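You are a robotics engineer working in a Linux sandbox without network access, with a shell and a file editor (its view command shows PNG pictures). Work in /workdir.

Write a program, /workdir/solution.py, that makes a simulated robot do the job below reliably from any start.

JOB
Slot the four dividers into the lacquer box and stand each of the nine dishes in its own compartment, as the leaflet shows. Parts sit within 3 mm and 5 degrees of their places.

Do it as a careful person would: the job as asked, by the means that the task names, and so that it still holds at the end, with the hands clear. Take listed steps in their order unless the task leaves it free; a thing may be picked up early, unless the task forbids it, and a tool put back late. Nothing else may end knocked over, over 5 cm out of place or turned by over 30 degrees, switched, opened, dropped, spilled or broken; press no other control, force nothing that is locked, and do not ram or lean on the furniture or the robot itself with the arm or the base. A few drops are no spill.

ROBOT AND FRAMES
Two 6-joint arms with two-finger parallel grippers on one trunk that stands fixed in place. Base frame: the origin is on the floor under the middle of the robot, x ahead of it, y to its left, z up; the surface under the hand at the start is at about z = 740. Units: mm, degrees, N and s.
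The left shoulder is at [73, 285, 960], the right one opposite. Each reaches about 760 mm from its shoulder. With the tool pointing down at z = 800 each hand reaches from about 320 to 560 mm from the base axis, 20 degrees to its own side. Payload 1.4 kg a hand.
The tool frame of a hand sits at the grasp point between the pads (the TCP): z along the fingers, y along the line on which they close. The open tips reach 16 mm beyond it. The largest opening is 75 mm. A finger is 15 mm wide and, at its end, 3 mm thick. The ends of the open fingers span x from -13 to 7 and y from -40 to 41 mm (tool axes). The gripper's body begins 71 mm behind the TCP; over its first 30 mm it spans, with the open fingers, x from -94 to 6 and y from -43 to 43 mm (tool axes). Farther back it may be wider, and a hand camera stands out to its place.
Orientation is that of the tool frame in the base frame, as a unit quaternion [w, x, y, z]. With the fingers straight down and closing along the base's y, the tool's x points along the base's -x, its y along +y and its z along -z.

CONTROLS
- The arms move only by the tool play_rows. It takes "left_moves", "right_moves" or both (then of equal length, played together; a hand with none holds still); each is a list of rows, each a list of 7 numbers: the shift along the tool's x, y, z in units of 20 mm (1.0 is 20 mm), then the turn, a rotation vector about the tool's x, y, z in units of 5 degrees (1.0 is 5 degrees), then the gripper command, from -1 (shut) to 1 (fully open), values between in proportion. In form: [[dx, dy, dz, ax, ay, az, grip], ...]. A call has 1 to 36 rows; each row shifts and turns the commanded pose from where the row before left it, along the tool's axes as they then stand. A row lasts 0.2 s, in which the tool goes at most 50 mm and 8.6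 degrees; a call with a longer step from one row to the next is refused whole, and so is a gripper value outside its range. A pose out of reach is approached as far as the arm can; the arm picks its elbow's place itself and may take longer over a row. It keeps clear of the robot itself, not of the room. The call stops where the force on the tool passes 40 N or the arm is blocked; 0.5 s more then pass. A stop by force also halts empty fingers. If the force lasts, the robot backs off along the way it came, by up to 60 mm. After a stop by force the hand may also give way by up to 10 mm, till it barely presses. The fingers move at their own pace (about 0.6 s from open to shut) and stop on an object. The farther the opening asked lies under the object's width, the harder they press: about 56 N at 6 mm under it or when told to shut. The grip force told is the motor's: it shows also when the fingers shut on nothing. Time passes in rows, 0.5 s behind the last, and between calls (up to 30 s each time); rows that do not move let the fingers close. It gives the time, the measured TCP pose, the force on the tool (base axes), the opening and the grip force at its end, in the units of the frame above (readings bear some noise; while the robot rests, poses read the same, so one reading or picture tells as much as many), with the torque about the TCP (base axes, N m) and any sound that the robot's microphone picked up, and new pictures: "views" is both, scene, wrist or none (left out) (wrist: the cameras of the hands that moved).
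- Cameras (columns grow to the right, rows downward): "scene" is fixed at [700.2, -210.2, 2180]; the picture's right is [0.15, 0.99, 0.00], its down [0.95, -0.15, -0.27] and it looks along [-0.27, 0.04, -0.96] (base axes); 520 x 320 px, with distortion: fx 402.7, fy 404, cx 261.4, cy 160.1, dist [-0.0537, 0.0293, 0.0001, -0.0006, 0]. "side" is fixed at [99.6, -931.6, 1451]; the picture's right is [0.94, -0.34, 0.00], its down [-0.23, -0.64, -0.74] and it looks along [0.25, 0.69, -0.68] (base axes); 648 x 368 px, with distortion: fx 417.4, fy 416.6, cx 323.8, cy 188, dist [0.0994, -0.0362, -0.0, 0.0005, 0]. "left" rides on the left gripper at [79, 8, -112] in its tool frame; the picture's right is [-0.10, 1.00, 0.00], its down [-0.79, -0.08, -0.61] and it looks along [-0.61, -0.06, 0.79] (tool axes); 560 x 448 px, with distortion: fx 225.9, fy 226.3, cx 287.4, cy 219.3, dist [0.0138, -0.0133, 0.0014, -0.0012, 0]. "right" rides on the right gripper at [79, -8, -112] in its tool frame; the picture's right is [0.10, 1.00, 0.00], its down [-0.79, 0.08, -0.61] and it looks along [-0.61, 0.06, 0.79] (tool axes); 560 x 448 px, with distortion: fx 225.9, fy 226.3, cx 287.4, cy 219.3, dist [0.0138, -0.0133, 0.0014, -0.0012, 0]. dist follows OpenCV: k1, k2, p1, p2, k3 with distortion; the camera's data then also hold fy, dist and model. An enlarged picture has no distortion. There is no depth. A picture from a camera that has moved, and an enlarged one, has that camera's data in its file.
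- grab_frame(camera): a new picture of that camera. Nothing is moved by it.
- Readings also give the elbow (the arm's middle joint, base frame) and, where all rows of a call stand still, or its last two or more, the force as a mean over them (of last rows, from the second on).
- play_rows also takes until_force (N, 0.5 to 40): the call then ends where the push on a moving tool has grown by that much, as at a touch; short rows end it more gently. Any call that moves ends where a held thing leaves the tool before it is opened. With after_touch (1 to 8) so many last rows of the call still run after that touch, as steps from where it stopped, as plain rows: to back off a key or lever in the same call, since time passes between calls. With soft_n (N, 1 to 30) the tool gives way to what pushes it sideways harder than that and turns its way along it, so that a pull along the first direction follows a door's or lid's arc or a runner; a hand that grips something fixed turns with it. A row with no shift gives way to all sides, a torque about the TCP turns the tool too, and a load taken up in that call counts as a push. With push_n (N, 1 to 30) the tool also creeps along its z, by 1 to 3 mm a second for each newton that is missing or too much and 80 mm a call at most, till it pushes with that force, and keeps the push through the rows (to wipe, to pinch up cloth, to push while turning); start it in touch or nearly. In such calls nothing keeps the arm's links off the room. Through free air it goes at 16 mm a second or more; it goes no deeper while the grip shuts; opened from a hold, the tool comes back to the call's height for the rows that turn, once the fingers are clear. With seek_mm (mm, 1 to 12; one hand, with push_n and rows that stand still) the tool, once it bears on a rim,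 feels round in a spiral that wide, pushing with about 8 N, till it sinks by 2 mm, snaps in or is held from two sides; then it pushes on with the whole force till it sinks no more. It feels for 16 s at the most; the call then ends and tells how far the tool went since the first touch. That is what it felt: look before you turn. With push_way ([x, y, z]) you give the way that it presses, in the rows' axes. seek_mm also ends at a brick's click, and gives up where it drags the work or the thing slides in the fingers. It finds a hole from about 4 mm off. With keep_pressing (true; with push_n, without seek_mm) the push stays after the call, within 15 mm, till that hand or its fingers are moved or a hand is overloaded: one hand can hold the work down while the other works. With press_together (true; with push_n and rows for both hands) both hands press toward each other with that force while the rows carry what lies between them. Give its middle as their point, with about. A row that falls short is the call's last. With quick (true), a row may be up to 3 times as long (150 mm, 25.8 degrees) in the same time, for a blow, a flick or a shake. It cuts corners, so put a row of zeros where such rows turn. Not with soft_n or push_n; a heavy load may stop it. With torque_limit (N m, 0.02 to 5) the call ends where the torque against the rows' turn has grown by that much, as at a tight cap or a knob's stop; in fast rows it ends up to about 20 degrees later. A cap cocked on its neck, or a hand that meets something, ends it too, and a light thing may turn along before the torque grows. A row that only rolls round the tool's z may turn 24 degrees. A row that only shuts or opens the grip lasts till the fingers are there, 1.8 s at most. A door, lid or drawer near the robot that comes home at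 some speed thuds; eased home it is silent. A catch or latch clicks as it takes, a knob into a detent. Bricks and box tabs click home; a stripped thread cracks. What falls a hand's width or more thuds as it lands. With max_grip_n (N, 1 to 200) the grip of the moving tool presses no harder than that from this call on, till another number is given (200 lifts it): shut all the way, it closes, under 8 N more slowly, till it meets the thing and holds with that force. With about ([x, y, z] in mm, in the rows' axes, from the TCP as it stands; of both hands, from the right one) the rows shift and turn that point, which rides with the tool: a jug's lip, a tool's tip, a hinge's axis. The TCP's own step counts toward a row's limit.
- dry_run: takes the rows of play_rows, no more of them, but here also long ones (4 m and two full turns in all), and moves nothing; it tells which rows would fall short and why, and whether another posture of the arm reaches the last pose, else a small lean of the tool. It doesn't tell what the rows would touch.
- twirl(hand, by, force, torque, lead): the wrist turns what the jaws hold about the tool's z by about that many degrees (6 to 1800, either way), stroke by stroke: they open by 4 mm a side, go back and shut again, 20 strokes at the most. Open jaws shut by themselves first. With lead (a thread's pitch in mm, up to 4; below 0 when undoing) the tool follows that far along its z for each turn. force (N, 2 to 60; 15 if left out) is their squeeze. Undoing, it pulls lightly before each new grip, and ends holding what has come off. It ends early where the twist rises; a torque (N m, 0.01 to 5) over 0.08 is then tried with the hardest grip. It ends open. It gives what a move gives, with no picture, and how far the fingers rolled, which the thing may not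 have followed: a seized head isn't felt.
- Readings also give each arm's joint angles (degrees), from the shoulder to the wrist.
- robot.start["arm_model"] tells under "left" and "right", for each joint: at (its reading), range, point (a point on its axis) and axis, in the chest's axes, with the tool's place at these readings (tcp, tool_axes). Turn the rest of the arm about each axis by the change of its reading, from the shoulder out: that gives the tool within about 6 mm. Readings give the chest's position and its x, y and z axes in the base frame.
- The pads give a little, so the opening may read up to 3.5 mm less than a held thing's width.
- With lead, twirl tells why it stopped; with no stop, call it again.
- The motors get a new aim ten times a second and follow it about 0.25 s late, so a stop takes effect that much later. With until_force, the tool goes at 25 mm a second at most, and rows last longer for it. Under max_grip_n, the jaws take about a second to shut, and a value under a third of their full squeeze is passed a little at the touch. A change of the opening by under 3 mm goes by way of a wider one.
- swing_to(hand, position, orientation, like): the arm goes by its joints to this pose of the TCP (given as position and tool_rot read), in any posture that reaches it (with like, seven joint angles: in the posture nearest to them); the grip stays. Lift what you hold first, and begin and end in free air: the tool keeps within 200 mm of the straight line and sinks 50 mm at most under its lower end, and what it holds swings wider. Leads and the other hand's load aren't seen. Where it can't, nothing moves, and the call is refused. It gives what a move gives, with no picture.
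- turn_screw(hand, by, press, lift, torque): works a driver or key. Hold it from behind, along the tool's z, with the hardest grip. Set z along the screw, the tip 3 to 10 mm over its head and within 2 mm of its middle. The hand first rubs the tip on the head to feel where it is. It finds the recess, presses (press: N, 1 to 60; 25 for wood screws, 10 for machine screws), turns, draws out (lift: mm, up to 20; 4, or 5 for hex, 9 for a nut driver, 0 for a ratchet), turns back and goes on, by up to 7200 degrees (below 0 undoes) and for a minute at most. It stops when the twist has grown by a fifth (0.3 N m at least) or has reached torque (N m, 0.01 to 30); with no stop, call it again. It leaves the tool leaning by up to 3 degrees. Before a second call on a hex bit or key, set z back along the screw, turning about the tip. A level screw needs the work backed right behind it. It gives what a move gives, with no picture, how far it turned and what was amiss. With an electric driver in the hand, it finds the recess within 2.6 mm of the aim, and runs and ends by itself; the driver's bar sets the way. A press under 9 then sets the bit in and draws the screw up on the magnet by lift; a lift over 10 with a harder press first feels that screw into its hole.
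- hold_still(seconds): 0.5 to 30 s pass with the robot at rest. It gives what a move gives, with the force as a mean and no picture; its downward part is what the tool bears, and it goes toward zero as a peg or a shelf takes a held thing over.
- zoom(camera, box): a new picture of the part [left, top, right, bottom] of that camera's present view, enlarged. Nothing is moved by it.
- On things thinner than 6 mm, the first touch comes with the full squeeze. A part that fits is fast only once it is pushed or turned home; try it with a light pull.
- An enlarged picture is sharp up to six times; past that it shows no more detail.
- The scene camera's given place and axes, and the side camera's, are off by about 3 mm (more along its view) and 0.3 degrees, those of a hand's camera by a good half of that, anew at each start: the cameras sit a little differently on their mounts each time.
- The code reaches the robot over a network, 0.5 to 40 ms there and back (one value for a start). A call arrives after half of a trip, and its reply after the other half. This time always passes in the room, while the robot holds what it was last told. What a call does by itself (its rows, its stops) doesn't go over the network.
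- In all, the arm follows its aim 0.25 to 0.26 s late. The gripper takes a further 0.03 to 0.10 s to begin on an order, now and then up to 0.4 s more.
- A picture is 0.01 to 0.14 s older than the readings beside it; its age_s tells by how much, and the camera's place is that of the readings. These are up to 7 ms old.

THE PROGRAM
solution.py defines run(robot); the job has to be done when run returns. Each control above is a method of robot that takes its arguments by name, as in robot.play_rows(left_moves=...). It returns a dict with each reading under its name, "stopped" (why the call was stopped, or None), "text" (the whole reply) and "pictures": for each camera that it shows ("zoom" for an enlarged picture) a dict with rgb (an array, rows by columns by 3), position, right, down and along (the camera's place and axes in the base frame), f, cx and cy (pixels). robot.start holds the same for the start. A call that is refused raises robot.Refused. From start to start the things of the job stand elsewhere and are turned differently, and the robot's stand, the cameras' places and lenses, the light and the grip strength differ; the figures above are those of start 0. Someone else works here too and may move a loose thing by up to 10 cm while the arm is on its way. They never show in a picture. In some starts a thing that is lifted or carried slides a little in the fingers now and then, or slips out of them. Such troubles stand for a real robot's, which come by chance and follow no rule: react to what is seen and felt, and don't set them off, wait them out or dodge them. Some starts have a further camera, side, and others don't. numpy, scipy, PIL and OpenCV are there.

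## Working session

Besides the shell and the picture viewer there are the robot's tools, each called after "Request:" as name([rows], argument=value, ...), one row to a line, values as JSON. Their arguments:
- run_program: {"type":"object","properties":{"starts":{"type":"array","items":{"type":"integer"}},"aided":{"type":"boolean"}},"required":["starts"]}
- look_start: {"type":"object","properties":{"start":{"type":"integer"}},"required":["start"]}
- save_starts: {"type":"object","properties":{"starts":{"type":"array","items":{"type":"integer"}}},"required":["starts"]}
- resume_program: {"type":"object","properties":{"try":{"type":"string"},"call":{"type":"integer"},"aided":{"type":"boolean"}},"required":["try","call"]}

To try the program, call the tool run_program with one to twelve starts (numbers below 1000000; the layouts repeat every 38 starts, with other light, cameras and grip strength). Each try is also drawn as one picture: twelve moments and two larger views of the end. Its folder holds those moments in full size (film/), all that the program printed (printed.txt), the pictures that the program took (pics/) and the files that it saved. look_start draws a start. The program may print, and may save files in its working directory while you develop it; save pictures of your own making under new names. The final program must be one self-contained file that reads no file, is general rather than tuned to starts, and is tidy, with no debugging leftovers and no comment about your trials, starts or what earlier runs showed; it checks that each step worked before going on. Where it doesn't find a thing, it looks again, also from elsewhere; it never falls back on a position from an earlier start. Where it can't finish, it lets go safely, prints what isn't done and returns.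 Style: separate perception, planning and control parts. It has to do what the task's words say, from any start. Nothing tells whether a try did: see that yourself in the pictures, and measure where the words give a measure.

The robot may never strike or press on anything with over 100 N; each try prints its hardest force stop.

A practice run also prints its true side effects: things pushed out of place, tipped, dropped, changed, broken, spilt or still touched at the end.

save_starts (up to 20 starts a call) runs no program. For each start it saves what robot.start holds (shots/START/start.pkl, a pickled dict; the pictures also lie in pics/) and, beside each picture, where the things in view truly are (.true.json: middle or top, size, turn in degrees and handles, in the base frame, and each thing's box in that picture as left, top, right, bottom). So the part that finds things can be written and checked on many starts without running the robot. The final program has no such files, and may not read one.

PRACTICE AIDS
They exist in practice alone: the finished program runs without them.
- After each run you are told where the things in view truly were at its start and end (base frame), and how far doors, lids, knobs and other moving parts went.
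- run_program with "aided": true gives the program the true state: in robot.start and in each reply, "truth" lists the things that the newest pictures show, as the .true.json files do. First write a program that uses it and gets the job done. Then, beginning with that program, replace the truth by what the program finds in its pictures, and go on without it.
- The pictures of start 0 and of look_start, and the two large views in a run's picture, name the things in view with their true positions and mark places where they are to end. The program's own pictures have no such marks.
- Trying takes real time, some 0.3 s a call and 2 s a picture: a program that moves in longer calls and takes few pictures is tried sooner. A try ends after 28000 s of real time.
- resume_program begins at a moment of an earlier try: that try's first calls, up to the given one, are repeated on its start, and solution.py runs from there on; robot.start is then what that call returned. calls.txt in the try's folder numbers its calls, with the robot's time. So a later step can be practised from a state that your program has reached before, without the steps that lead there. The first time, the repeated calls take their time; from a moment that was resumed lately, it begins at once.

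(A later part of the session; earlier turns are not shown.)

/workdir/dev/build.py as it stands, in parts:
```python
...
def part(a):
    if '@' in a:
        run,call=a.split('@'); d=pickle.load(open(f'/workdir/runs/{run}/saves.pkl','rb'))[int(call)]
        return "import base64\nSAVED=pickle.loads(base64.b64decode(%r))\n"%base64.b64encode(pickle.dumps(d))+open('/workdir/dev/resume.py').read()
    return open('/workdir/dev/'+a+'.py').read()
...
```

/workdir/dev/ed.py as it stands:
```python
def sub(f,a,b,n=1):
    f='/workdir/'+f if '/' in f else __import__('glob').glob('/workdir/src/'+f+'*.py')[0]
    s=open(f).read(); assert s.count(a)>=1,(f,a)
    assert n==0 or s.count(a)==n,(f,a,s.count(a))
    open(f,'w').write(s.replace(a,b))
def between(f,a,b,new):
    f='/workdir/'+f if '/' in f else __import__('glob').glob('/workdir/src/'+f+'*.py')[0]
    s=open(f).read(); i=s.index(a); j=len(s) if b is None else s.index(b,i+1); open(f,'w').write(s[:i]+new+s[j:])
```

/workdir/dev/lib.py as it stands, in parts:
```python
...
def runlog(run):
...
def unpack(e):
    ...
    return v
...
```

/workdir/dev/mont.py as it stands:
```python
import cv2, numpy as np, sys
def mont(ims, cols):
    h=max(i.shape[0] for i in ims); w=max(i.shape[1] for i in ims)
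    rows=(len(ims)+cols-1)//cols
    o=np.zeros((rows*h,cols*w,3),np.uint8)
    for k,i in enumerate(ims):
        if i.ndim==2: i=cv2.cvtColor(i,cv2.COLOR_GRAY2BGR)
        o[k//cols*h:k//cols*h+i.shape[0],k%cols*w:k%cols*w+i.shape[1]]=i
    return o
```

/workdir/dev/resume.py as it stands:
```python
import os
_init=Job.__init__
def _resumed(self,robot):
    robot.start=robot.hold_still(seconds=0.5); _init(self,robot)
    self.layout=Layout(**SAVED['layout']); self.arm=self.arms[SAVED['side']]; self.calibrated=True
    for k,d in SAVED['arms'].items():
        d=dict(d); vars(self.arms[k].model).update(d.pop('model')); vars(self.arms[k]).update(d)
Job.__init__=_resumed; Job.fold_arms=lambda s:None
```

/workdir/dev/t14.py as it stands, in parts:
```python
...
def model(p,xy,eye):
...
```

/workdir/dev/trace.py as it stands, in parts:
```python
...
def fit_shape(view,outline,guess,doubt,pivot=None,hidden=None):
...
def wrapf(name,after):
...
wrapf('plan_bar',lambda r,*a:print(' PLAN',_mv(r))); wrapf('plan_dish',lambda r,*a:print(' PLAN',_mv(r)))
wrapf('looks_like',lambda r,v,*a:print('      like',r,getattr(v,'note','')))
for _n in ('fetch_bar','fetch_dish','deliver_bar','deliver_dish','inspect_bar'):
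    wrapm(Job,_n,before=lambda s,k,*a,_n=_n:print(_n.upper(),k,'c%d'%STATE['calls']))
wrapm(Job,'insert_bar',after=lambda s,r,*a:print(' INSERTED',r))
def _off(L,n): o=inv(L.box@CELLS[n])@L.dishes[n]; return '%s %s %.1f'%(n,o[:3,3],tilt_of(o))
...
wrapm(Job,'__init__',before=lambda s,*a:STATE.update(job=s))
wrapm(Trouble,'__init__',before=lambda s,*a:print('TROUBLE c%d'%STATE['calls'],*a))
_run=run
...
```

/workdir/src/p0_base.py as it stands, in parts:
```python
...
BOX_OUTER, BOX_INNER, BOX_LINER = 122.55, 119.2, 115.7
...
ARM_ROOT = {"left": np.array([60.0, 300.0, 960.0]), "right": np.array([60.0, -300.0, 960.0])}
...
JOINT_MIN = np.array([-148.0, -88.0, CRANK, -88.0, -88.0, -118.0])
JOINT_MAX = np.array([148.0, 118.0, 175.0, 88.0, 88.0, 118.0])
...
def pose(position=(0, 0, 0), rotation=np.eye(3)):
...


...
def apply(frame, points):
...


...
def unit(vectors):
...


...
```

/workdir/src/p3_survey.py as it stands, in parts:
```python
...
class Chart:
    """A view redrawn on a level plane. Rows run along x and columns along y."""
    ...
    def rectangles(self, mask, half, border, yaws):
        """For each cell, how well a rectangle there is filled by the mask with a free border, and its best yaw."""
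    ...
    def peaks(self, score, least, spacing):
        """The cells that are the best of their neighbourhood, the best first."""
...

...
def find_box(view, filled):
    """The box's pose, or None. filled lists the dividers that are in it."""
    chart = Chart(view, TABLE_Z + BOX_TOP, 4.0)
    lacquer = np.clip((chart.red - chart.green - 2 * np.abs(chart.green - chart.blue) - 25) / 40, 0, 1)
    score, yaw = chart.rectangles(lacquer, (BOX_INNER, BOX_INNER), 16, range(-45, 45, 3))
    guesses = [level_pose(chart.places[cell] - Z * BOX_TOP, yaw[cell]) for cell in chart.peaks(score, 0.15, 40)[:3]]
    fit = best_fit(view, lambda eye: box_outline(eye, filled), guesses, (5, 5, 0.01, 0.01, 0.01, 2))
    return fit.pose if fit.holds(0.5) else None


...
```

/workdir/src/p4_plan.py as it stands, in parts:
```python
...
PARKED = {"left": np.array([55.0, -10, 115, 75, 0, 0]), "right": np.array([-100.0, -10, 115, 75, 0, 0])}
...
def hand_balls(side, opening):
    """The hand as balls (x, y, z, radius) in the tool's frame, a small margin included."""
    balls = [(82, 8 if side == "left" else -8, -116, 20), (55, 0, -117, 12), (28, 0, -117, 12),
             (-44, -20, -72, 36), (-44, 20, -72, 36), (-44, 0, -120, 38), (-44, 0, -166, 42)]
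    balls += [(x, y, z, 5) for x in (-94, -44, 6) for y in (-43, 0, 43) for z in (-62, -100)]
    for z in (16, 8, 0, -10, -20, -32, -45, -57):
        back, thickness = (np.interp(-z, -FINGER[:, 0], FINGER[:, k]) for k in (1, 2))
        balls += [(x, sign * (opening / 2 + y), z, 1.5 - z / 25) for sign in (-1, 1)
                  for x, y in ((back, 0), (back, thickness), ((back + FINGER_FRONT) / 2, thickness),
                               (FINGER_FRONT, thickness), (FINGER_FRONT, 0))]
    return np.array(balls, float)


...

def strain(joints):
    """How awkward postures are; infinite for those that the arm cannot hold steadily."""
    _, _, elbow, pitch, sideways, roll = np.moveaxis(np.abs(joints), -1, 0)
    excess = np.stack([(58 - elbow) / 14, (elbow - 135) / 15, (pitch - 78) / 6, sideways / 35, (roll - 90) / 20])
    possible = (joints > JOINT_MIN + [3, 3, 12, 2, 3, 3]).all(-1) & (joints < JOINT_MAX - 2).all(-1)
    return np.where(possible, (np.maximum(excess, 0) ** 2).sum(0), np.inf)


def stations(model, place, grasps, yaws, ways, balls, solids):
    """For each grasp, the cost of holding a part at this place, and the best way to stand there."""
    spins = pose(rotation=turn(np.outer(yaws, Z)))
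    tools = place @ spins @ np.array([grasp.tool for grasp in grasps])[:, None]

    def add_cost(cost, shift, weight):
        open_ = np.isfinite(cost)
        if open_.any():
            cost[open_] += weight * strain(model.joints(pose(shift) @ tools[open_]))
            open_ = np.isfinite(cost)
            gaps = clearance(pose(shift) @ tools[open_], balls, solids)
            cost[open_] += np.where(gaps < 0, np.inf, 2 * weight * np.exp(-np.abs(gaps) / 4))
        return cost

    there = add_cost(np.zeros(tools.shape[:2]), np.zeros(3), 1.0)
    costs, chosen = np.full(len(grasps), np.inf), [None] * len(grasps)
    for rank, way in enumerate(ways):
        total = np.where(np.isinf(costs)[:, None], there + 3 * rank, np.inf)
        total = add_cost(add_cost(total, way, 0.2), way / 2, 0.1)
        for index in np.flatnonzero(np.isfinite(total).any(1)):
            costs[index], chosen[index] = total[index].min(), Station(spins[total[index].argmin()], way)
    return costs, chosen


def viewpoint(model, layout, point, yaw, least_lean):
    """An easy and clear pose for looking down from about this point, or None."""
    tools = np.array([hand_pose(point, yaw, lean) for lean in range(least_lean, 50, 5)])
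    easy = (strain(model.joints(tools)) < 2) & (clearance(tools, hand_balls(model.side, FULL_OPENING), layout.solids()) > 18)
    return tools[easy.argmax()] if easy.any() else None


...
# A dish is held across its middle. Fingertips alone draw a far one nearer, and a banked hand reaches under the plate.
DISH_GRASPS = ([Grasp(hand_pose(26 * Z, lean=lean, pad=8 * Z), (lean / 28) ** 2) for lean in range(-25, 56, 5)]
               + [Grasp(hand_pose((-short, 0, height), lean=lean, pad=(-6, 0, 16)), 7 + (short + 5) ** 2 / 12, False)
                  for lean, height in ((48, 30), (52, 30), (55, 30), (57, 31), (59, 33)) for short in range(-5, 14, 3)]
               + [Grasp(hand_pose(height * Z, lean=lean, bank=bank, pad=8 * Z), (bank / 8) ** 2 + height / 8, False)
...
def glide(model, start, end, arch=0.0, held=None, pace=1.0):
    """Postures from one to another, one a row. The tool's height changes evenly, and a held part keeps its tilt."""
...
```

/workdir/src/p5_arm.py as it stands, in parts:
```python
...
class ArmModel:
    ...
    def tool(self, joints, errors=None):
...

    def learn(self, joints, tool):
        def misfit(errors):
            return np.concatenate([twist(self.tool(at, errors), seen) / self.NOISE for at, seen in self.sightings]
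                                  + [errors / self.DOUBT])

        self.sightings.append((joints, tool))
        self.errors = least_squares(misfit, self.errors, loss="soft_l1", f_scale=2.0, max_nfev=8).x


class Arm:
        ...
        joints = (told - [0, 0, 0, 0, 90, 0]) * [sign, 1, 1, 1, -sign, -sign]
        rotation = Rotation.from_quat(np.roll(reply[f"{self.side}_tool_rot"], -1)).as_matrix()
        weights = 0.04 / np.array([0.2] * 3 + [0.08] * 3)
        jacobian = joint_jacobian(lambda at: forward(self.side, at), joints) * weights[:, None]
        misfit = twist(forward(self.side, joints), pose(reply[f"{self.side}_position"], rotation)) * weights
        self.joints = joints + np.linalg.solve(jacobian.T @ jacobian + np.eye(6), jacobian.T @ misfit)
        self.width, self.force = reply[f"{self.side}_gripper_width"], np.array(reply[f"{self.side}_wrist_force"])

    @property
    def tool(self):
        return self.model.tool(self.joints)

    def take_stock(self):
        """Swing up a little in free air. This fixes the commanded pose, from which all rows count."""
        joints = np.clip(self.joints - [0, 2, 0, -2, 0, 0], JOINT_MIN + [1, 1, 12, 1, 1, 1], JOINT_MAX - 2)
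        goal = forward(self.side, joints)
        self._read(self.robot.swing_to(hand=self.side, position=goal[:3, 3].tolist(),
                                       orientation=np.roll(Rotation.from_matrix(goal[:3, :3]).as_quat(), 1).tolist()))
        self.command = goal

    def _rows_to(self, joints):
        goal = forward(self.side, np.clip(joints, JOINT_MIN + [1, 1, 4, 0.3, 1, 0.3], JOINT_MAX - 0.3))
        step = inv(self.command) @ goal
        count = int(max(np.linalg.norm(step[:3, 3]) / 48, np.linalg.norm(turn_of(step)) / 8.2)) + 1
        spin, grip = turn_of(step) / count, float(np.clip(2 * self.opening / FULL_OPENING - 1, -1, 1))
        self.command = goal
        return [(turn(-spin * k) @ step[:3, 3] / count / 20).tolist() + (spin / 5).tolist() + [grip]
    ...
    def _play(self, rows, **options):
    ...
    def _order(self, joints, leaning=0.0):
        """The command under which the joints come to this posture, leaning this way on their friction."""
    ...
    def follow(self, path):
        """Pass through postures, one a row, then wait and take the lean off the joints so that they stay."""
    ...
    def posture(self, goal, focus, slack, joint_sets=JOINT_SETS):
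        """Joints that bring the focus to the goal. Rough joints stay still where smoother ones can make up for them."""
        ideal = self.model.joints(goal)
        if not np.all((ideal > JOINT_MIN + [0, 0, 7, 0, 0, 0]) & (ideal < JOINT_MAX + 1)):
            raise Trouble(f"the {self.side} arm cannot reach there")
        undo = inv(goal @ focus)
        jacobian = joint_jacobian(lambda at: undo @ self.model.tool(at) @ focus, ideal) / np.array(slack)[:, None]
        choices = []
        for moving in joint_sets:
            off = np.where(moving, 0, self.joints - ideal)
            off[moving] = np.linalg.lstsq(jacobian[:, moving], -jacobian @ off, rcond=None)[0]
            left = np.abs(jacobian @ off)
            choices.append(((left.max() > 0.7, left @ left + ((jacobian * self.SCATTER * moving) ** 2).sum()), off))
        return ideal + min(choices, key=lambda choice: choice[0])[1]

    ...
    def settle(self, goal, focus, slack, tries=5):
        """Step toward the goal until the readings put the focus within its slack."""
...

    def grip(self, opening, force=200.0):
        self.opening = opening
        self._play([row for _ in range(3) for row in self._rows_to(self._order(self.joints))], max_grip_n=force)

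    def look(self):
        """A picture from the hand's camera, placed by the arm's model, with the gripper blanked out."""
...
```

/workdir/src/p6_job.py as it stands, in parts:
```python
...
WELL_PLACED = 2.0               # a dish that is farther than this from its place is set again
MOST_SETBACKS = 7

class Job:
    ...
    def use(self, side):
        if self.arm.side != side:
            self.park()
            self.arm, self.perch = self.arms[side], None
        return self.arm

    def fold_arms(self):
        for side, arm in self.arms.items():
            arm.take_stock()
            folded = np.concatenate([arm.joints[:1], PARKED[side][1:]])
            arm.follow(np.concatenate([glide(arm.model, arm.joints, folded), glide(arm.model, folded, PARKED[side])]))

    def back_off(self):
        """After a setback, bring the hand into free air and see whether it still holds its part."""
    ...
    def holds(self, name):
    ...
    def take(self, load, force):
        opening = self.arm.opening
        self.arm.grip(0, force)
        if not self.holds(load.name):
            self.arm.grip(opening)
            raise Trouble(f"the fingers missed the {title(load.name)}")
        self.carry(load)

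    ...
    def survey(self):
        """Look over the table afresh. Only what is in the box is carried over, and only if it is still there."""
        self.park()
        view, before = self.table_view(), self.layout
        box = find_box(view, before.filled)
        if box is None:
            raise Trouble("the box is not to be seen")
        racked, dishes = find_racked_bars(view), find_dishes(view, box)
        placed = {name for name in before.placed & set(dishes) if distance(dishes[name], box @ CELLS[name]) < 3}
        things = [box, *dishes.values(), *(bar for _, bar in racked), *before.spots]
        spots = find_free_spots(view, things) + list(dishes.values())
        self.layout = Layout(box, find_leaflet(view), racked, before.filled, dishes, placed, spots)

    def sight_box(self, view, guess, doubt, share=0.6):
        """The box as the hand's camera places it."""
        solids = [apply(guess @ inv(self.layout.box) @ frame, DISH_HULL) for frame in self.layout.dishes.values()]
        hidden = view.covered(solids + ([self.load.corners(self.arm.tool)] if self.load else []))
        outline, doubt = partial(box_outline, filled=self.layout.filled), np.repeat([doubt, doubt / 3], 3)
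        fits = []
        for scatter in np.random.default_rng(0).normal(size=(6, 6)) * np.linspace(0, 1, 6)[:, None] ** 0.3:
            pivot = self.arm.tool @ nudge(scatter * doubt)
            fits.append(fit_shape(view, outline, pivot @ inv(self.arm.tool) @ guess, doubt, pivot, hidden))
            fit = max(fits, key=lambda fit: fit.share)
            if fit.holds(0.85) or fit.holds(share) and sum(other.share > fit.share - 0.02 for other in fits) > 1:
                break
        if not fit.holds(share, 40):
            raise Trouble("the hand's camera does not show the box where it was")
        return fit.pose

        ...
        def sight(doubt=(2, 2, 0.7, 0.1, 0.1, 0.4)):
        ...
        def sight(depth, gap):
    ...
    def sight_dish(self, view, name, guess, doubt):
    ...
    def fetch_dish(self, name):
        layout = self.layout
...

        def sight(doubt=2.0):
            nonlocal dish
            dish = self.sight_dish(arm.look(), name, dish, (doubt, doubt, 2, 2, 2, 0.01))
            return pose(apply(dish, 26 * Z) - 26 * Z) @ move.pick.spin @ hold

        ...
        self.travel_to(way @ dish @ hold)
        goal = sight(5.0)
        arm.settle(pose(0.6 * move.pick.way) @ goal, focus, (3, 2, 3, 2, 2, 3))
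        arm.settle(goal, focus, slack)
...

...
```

```bash
cd /workdir; cat runs/019_start*/printed.txt | sed 's/  */ /g' | cut -c1-200
```

```text
r 90 [ 0. 0.1 0.1 0.6 0.2 -0.2] fk [-0.1 -0.1 0.2 0. -0. 0.1] vs cmd [-2.6 -3.6 0.8] [1. 0. 1.]
r 60 [ 0. 0.2 0.3 -0. 0.1 0.1] fk [ 0.4 -0.3 0.9 0. -0.1 -0. ] vs cmd [-1.4 -3.8 0.4] [ 4. -2. -1.]
r 50 [-0.1 0.4 -0.4 0.4 -0.2 -0. ] fk [-0.1 0.4 -0.2 0. -0. 0.1] vs cmd [-0.6 -3.4 0.4] [ 1. -0. 0.]
r 45 [-0.1 0.1 0.2 0.4 -0. -0. ] fk [ 0.2 0.3 -0.1 -0. 0. 0.1] vs cmd [-1.9 -4.2 0.7] [-5. 2. 0.]
r 40 [ 0. 0.8 -1.3 0.8 -0. -0. ] fk [-0.1 -0.4 -0.4 -0. 0. -0. ] vs cmd [ 0.4 -2.9 0.3] [ 3. -1. -1.]
r 35 [ 0. 0.5 -0.5 0.5 -0. 0.1] fk [-0. -0.1 0. 0. 0.1 -0.1] vs cmd [-0.9 -4. 0.6] [ 4. -2. -0.]
r 30 [ 0. -0.1 1.3 -0.5 -0.1 -0. ] fk [-0. 0.6 0.1 0.1 -0. 0.1] vs cmd [-2.7 -7.1 0.7] [ 9. -4. -1.]
r 26 [-0.1 -0.1 -0.6 0.7 0.1 -0. ] fk [ 0.2 0.3 0.3 0. -0.1 -0. ] vs cmd [ 0.3 3.6 -0.1] [-7. 4. 1.]
r 22 [ 0. -1.1 2.3 -0.9 -0.1 -0. ] fk [ 0.1 0.5 0.2 -0. -0. 0.1] vs cmd [-1.6 -1.2 0.3] [-6. 3. 0.]
r 19 [ 0. -0.9 2.3 -0.9 -0.1 -0. ] fk [-0.3 -0. -0.1 0.1 0.1 0.1] vs cmd [-2.2 -4. 0.6] [-2. 1. 1.]
r 45 [ 0. 0. -0.2 0.4 0.2 -0. ] fk [-0.3 -0. -0.2 0. 0.1 -0. ] vs cmd [-0.6 -0.1 0.3] [ 4. -2. -0.]
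l 90 [ 0.1 0.4 -0.2 0.3 -0.5 -0.2] fk [-0.1 0.5 0.1 0. 0. 0.1] vs cmd [-0.8 -3.8 0.5] [0. 2. 0.]
l 60 [ 0. 0.1 0.7 -0.4 0. 0. ] fk [-0.1 0.2 -0.1 0. -0.1 -0. ] vs cmd [-2.3 -5.2 0.3] [ 2. -0. 0.]
l 50 [-0.1 0.4 -0.6 0.8 0.1 0. ] fk [-0.2 0. 0.4 0. 0. -0. ] vs cmd [-1. -2.6 0.6] [-1. -0. -0.]
l 45 [-0.1 0.5 -0.5 0.6 0.1 0. ] fk [-0.1 -0.2 -0. 0. 0. -0. ] vs cmd [-1.1 -4.3 0.6] [2. 0. 1.]
l 40 [ 0. 0.2 0.2 0.3 -0.1 0. ] fk [ 0.2 -0.3 0.6 0. -0. 0. ] vs cmd [-1.9 -4.4 0.7] [ 3. 1. -0.]
l 35 [0. 0.2 0.3 0.3 0.2 0. ] fk [-0.1 0.2 0. 0. 0.1 -0. ] vs cmd [-2.4 -5.8 0.9] [-5. -2. 0.]
l 30 [ 0. -0.4 2.1 -1. -0.1 0. ] fk [ 0.1 -0.1 0.1 -0.1 -0. -0.1] vs cmd [-3.1 -7.9 0.7] [-6. -2. -0.]
l 26 [ 0. -0.3 2.6 -1.1 0.1 0. ] fk [-0.2 0.1 -0.4 0. 0.1 -0. ] vs cmd [ -4.7 -13.2 1.3] [ 2. 0. -0.]
l 22 [ 0.1 1.7 -2.1 1.3 -0.2 0. ] fk [-0.1 -0.5 0.3 -0. -0. -0.1] vs cmd [-1.9 -8.8 0.9] [-1. -1. 0.]
l 19 [ 0. -2.4 4.3 -2.9 0.1 0. ] fk [ 0.1 -0.5 -0.3 -0. -0. 0. ] vs cmd [ 1.5 5.4 -1. ] [ 4. 1. -0.]
l 45 [ 0.1 0. 0.7 -0. -0.2 0. ] fk [-0.3 -0.1 -0.3 -0. -0. -0.1] vs cmd [-3. -5.7 0.7] [-6. -2. -0.]
Not in place: plain divider, plain divider, black divider, black divider, black bean dish, egg roll dish, kelp roll dish, fish cake dish, prawn dish, chestnut dish, lotus root dish, salmon roe dish, c
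 
r 90 [ 0. 0.3 -0.1 0.2 0.2 0.2] fk [-0.1 0.5 0.2 -0. 0. 0. ] vs cmd [-0.8 -3. 0.4] [ 0. 0. -0.]
r 60 [ 0. 0.3 -0.4 0.3 -0.3 -0.1] fk [-0.2 0.6 -0.6 0.1 0.1 0. ] vs cmd [-0. -2.2 0.3] [ 2. -1. -1.]
r 50 [ 0. 0.6 -0.4 0.1 -0.1 -0. ] fk [ 0.2 0.3 0.4 -0.1 -0. -0. ] vs cmd [ 0.1 -4.2 0.3] [ 3. -1. -0.]
r 45 [ 0. 0.2 -0.1 0.2 0.2 -0. ] fk [-0.2 0.2 -0.7 0. 0. -0. ] vs cmd [-0.8 -3.1 0.3] [ 3. -1. 0.]
r 40 [ 0. 0.3 -0.6 0.5 -0. -0. ] fk [ 0.1 -0.7 0.3 0. -0. -0. ] vs cmd [ 0.2 -0.5 0.2] [ 4. -1. -1.]
r 35 [ 0.1 0.3 -0.6 0.4 -0.1 -0. ] fk [-0.2 -0.4 -0.4 0. 0. 0. ] vs cmd [ 0. -0.9 0.1] [ 5. -3. -2.]
r 30 [ 0. -0.6 0.5 -0.5 -0. -0.1] fk [ 0.2 -0. 0.2 -0.1 -0. 0.1] vs cmd [ 1.4 5.2 -0.6] [-5. 2. 1.]
r 26 [ 0. 0.4 1.5 -1. 0.1 -0. ] fk [-0.3 0.2 -0.9 0. 0.1 -0.1] vs cmd [ -3.3 -14.1 1. ] [ 3. -2. -1.]
 !! 15 {} stopped in row 5 (right hand): the force on the tool passed its limit at 40 N (the readings are from after the stop); the commanded pose is now the measured one
TROUBLE c15 the right arm was stopped: stopped in row 5 (right hand): the force on the tool passed its limit at 40 N (the readings are from after the stop); the commanded pose is now the measured one
r 22 [ 0. -3.2 8. -6.9 0.3 -1.2] fk [ 0.1 0.3 0.6 -0. 0. 0.1] vs cmd [ 2.2 1. -2.1] [-4. 2. 1.]
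 !! 16 {} stopped in row 9 (right hand): the force on the tool passed its limit at 40 N (the readings are from after the stop); the commanded pose is now the measured one
TROUBLE c16 the right arm was stopped: stopped in row 9 (right hand): the force on the tool passed its limit at 40 N (the readings are from after the stop); the commanded pose is now the measured one
r 19 [-0.1 -4.8 9.8 -7.7 -0. -0.5] fk [ 0.3 -0.5 0.3 -0. 0. 0. ] vs cmd [ 3.6 9. -2.7] [ 2. -2. -1.]
r 45 [ 0. -0.8 0.3 -0.1 -0.3 0.5] fk [ 0.2 0. 0.9 0. -0.1 -0.1] vs cmd [ 1.2 8.4 -0.7] [-2. 0. 1.]
l 90 [ 0. 0.3 -0.2 0.4 0.3 -0.4] fk [-0.2 0.5 0.1 0. 0. 0.1] vs cmd [-0.9 -3.1 0.5] [-1. -1. -0.]
l 60 [-0.2 0.1 0.1 0.3 -0.1 -0.1] fk [ 0.1 0.6 -0.2 -0.1 0. 0. ] vs cmd [-1.4 -3.2 0.5] [4. 0. 0.]
l 50 [ 0. 0.3 -0.2 0.4 0.2 0.1] fk [-0.3 -0.2 -0.9 0. 0.1 0. ] vs cmd [-1.4 -4.4 0.6] [-4. -2. 0.]
l 45 [ 0. 0.6 -0.7 0.5 -0.1 -0.1] fk [ 0. 0.2 0.2 0.1 -0. 0. ] vs cmd [-0.1 -3.4 0.4] [ 2. 1. -1.]
l 40 [0.2 0.4 0. 0.2 0. 0. ] fk [ 0.2 -0.4 0.6 0. 0. 0. ] vs cmd [-1.4 -5. 0.6] [ 4. 1. -1.]
l 35 [ 0. 0.4 -0.3 0.6 -0.1 0.1] fk [ 0. 0.5 -0.2 0. -0. 0. ] vs cmd [-1.6 -4.9 0.7] [-2. -2. 0.]
l 30 [ 0. 0.6 -0.5 0.2 0.1 0. ] fk [-0. 0.1 -0.2 0.1 0. -0. ] vs cmd [-0.4 -4.5 0.3] [-5. -1. 0.]
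l 26 [ 0.1 1.2 -1.8 0.8 -0.2 0. ] fk [-0.1 0.4 -0.1 0. 0. 0. ] vs cmd [ 0.2 -3.8 0.2] [ 2. 1. -1.]
l 22 [-0.1 1.6 -3.7 2.3 -0.1 0. ] fk [-0. 0.5 -0.1 0.1 0. 0.1] vs cmd [0.3 1. 0.2] [ 2. 0. -1.]
l 19 [ 0.1 -0.2 -2. 0.2 0. 0. ] fk [ 0.2 -0.7 0.4 0. -0. 0. ] vs cmd [ 5.4 17.4 -2. ] [-3. -1. 1.]
l 45 [ 0. 0.2 0.4 -0. -0.1 0. ] fk [ 0. -0.1 -0.6 0. 0.1 0. ] vs cmd [-2. -6.1 0.7] [-1. -1. 0.]
Not in place: plain divider, plain divider, black divider, black divider, black bean dish, egg roll dish, kelp roll dish, fish cake dish, prawn dish, chestnut dish, lotus root dish, salmon roe dish, c
 
```

```bash
cd /workdir/dev
python3 - <<'EOF'
from lib import *
ims=[]
for run in ('017_start41','017_start45','017_start50'):
    L=runlog(run); e=[e for e in L if not e['wrist']][-1]; v=unpack(e); B=e['box']
    ch=Chart(v,770,.8,B[:2,3]-220,B[:2,3]+220); ims.append(ch.rgb[::-1,::-1,::-1].clip(0,255).astype(np.uint8))
    chart=Chart(v,770,4.0)
    for nm,lac in (('old',np.clip((chart.red - chart.green - 2 * np.abs(chart.green - chart.blue) - 25) / 40, 0, 1)),
       ('new',np.clip(4*((chart.red - chart.green - 2 * np.abs(chart.green - chart.blue))/(chart.red+20)-0.25), 0, 1))):
        score, yaw = chart.rectangles(lac, (BOX_INNER, BOX_INNER), 16, range(-45, 45, 3))
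        print(run,nm,[(round(float(score[c]),2),chart.places[c][:2]-B[:2,3],int(yaw[c])) for c in chart.peaks(score,.03,40)[:3]],fit_shape(v,partial(box_outline,filled=e['filled']),B,(5,5,.01,.01,.01,2)).share)
cv2.imwrite('a.png',mont(ims,3))
EOF
```

```text
017_start41 old [(0.1, array([ 1.68, -0.8 ]), 3), (0.09, array([-2.32, 51.2 ]), 3), (0.08, array([-86.32,  -4.8 ]), 3)] 0.9754601226993865
017_start41 new [(0.18, array([ 1.68, -0.8 ]), 3), (0.13, array([-2.32, 47.2 ]), 3), (0.12, array([49.68,  3.2 ]), 3)] 0.9754601226993865
017_start45 old [(0.11, array([ 0.97, -1.1 ]), 3), (0.08, array([-83.03,  -5.1 ]), 3), (0.07, array([88.97,  2.9 ]), 3)] 0.9765013054830287
017_start45 new [(0.17, array([ 0.97, -1.1 ]), 3), (0.12, array([-83.03,  -5.1 ]), 3), (0.11, array([48.97,  2.9 ]), 3)] 0.9765013054830287
017_start50 old [(0.57, array([0.53, 0.61]), 0), (0.44, array([-91.47,   0.61]), 0), (0.38, array([84.53,  0.61]), 0)] 0.9859747545582047
017_start50 new [(0.62, array([0.53, 0.61]), 0), (0.45, array([-91.47,   0.61]), 0), (0.4, array([84.53,  0.61]), 0)] 0.9859747545582047
```

View /workdir/dev/a.png

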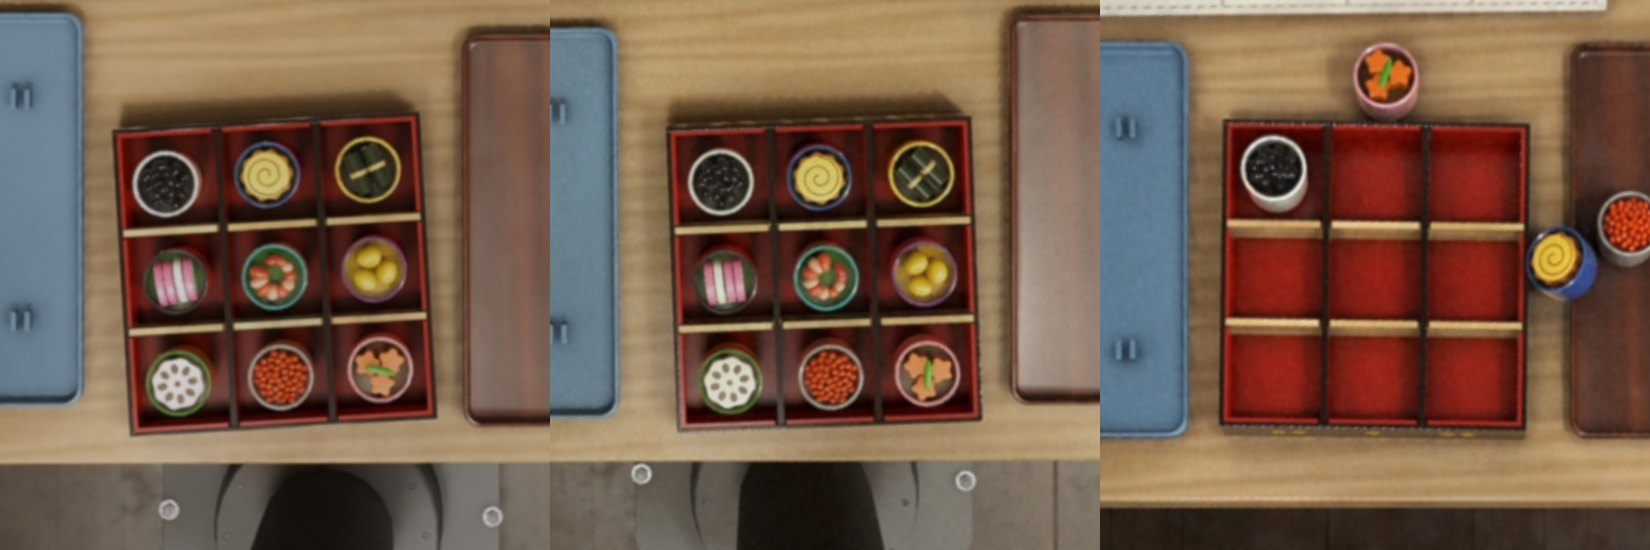

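```bash
cd /workdir/dev && python3 - <<'EOF'
from ed import *
sub('p3','np.clip((chart.red - chart.green - 2 * np.abs(chart.green - chart.blue) - 25) / 40, 0, 1)','np.clip(4 * (chart.red - chart.green - 2 * np.abs(chart.green - chart.blue)) / (chart.red + 20) - 1, 0, 1)')
sub('p3','chart.peaks(score, 0.15, 40)[:3]','chart.peaks(score, 0.04, 30)[:4]')
sub('p3','return fit.pose if fit.holds(0.5) else None','return fit.pose if fit.holds(0.6) else None')
sub('p5','''    def grip(self, opening, force=200.0):
        self.opening = opening
        self._play([row for _ in range(3) for row in self._rows_to(self._order(self.joints))], max_grip_n=force)''','''    def grip(self, opening, **limit):
        self.opening = opening
        self._play([row for _ in range(3) for row in self._rows_to(self._order(self.joints))], **limit)''')
sub('p6','self.arm.grip(0, force)','self.arm.grip(0, max_grip_n=force)')
sub('p6','''            self.arm, self.perch = self.arms[side], None
''','''            self.arm, self.perch = self.arms[side], None
            self.arm.take_stock()
''')
sub('p6','''        for side, arm in self.arms.items():
            arm.take_stock()
            folded = np.concatenate([arm.joints[:1], PARKED[side][1:]])
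            arm.follow(np.concatenate([glide(arm.model, arm.joints, folded), glide(arm.model, folded, PARKED[side])]))
''','''        for side, arm in self.arms.items():
            arm.take_stock()
            folded = np.concatenate([arm.joints[:1], PARKED[side][1:]])
            arm.follow(np.concatenate([glide(arm.model, arm.joints, folded), glide(arm.model, folded, PARKED[side])]))
        self.arm.take_stock()
''')
sub('p5','''    def learn(self, joints, tool):''','''    @property
    def least_elbow(self):
        """Where the hand hangs farther in than it is read, the arm stretches to make up for it and is straight sooner."""
        return np.clip(25 + 3 * self.errors[1:4].sum(), 24, 44)

    def within_reach(self, tool):
        """The pose, drawn a little toward the shoulder if the arm would be too straight there."""
        tools = pose(np.outer(range(10), unit((ARM_ROOT[self.side] - tool[:3, 3]) * [1, 1, 0]))) @ tool
        return tools[np.argmax(self.joints(tools)[:, 2] > self.least_elbow)]

    def learn(self, joints, tool):''')
sub('p5','if not np.all((ideal > JOINT_MIN + [0, 0, 7, 0, 0, 0]) & (ideal < JOINT_MAX + 1)):','if not (np.all((ideal > JOINT_MIN) & (ideal < JOINT_MAX + 1)) and ideal[2] > self.model.least_elbow - 4):')
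between('p4','def strain(joints):','def stations(','''def strain(model, tools):
    """How awkward the postures for these poses are; infinite for those that the arm cannot hold steadily."""
    joints = model.joints(tools)
    _, _, elbow, pitch, sideways, roll = np.moveaxis(np.abs(joints), -1, 0)
    excess = np.stack([(model.least_elbow + 32 - elbow) / 14, (elbow - 135) / 15, (pitch - 78) / 6, sideways / 35, (roll - 90) / 20])
    possible = (joints > JOINT_MIN + 2).all(-1) & (joints < JOINT_MAX - 2).all(-1) & (elbow > model.least_elbow)
    return np.where(possible, (np.maximum(excess, 0) ** 2).sum(0), np.inf)


''')
sub('p4','strain(model.joints(pose(shift) @ tools[open_]))','strain(model, pose(shift) @ tools[open_])')
sub('p4','strain(model.joints(tools))','strain(model, tools)')
sub('p4','-116, 20)','-116, 16)')
sub('p4','pad=(-6, 0, 16))','pad=(3, 0, 16))')
sub('p4','((48, 30), (52, 30), (55, 30), (57, 31), (59, 33))','((48, 26), (52, 26), (56, 26), (59, 28), (62, 30), (64, 32))')
sub('p4','for lean in range(-25, 56, 5)]','for lean in range(-25, 51, 5)]')
sub('p6','return pose(apply(dish, 26 * Z) - 26 * Z) @ move.pick.spin @ hold','return arm.model.within_reach(pose(apply(dish, 26 * Z) - 26 * Z) @ move.pick.spin @ hold)')
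sub('p6','arm.settle(pose(0.6 * move.pick.way) @ goal, focus, (3, 2, 3, 2, 2, 3))','arm.settle(pose(0.6 * move.pick.way) @ goal, focus, (5, 2, 7, 2, 3, 3))')
sub('p6','''        def sight(doubt=2.0):
            nonlocal dish
            dish = self.sight_dish(arm.look(), name, dish, (doubt, doubt, 2, 2, 2, 0.01))''','''        def sight(doubt=(2, 2, 1, 0.5, 0.5, 0.01)):
            nonlocal dish
            dish = self.sight_dish(arm.look(), name, dish, doubt)''')
sub('p6','goal = sight(5.0)','goal = sight((5, 5, 2, 0.7, 0.7, 0.01))')
sub('p6','MOST_SETBACKS = 7','MOST_SETBACKS = 5')
sub('dev/trace.py',"wrapf('looks_like',lambda r,v,*a:print('      like',r,getattr(v,'note','')))\n","")
sub('dev/trace.py',"print('TROUBLE c%d'%STATE['calls'],*a))","print('TROUBLE c%d'%STATE['calls'],a[0][:100],STATE['job'].arm.tool[:3,3].round(),STATE['job'].arm.width))")
EOF
cat t11.py; python3 t11.py 2>&1 | cut -c1-220 | tail -30
```

```text
from t9 import *
for s,v,T in surveys():
    box=find_box(v,[]); d=find_dishes(v,box); b=find_racked_bars(v)
    L=true_layout(s); L.spots=find_free_spots(v,[box,*d.values(),*[x[1] for x in b]])+list(L.dishes.values()); out=[]; t0=time.time()
    for kind,slot in SLOTS:
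        m,i=min([x for x in [(plan_bar(M,L,P,slot),i) for i,(k,P) in enumerate(L.racked) if k==kind] if x[0]],key=lambda x:x[0].cost)
        put=slot_stations(M[m.side],L,slot,[m.grasp])[1][0]
        out.append(str(len(side_views(M[m.side],L,slot@put.spin)))); L.racked.pop(i); L.filled.append((kind,slot))
    for n,cell in CELLS.items():
        ch=[]
        for _ in range(4):
            m=plan_dish(M,L,n)
            if not m or m.cost>13: m=plan_dish(M,L,n,L.rests(n,L.dishes[n])[:45])
            if not m: out.append('NO:'+n); break
            ch.append(m)
            if m.stopover is None: break
            L.dishes[n]=m.stopover
        out.append('.' if len(ch)==1 and ch[0].cost<11 else n[:4]+':'+'>'.join('%s%.0f(l%d%s%s)'%(m.side[0],m.cost,round(np.degrees(np.arcsin(m.grasp.tool[0,2]))),'' if m.grasp.firm else ' c%.0f'%m.grasp.cost,'' if m.stopover is None else ' B' if L.in_box(m.stopover[:3,3]) else '') for m in ch))
        L.dishes[n]=L.box@cell
    print(s,'%.0fs'%(time.time()-t0),' '.join(out),flush=True)
0 10s 4 5 3 5 . . . . . . . . .
15 18s 5 3 3 5 . . . . . ches:r13(l-25)>r6(l10) . . .
12 16s 3 5 4 5 . . . fish:r44(l62 c19)>r8(l25) . . . . carr:l12(l45)
17 9s 4 5 5 5 blac:r12(l40) egg :l12(l45) . fish:r11(l40) . . . . .
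22 11s 3 3 4 5 blac:r14(l50) . . fish:r13(l45) . . . . .
24 22s 3 4 3 4 . egg :r30(l62 c7)>r7(l20) . . . . lotu:r28(l59 c7)>r10(l30) . .
28 21s 4 5 4 5 blac:r34(l62 c10)>r10(l35) . . . . . . . .
34 24s 3 4 3 4 blac:r11(l40) . . fish:r31(l62 c7)>r10(l35) . ches:r13(l45) . . .
6 14s 4 5 4 5 . . . . . . lotu:r12(l40) . carr:r29(l62 c7)>r11(l35)
7 16s 4 5 5 5 . egg :r31(l62 c8)>r10(l35) . . . . . . .
```

```bash
cd /workdir/dev && python3 - <<'EOF'
from ed import *
sub('p4','7 + (short + 5) ** 2 / 12','lean / 7 + (short + 5) ** 2 / 12')
EOF
cat > ov.py <<'EOF'
# compact overview of runs: ov.py 020
import sys,glob,re
for d in sorted(glob.glob('/workdir/runs/'+sys.argv[1]+('*' if '_' not in sys.argv[1] else ''))):
    out=[]
    for l in open(d+'/printed.txt'):
        w=l.split()
        if l.startswith('FETCH'): out.append('\n  '*(len(sys.argv)>2)+w[1][:4].upper()+w[-1][1:])
        elif l.startswith(' INSERTED'): out.append('+' if 'True' in l else '-')
        elif l.startswith(' STOOD'):
            a=[[float(x) for x in m.split()] for m in re.findall(r'\[(.*?)\]',l)]; out.append('=%.1f'%(a[0][0]**2+a[0][1]**2)**.5)
        elif l.startswith('TROUBLE'):
            t=l[8:].strip()
            for a,b in (("the hand's camera does not show the ",'nosee '),(' where it was',''),('the ',''),('arm was stopped: stopped in ',''),('(right hand): ',''),('(left hand): ',''),('held thing left tool','SLIP'),(' is not to be seen',' UNSEEN')): t=t.replace(a,b)
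            t=re.sub(r';.*?\[',' [',t); t=t if 'SLIP' in t or 'force' in t else t[:t.rfind('[')]
            out.append('<'+re.sub(' +',' ',t).strip()+'>')
        elif l.startswith(('Not in','All div','Traceback','NOTE')) or 'Error' in l: out.append(l.strip()[:150])
    print(d.split('/')[-1],' '.join(out)[:1500])
EOF
python3 build.py trace
```

```text
(no output)
```

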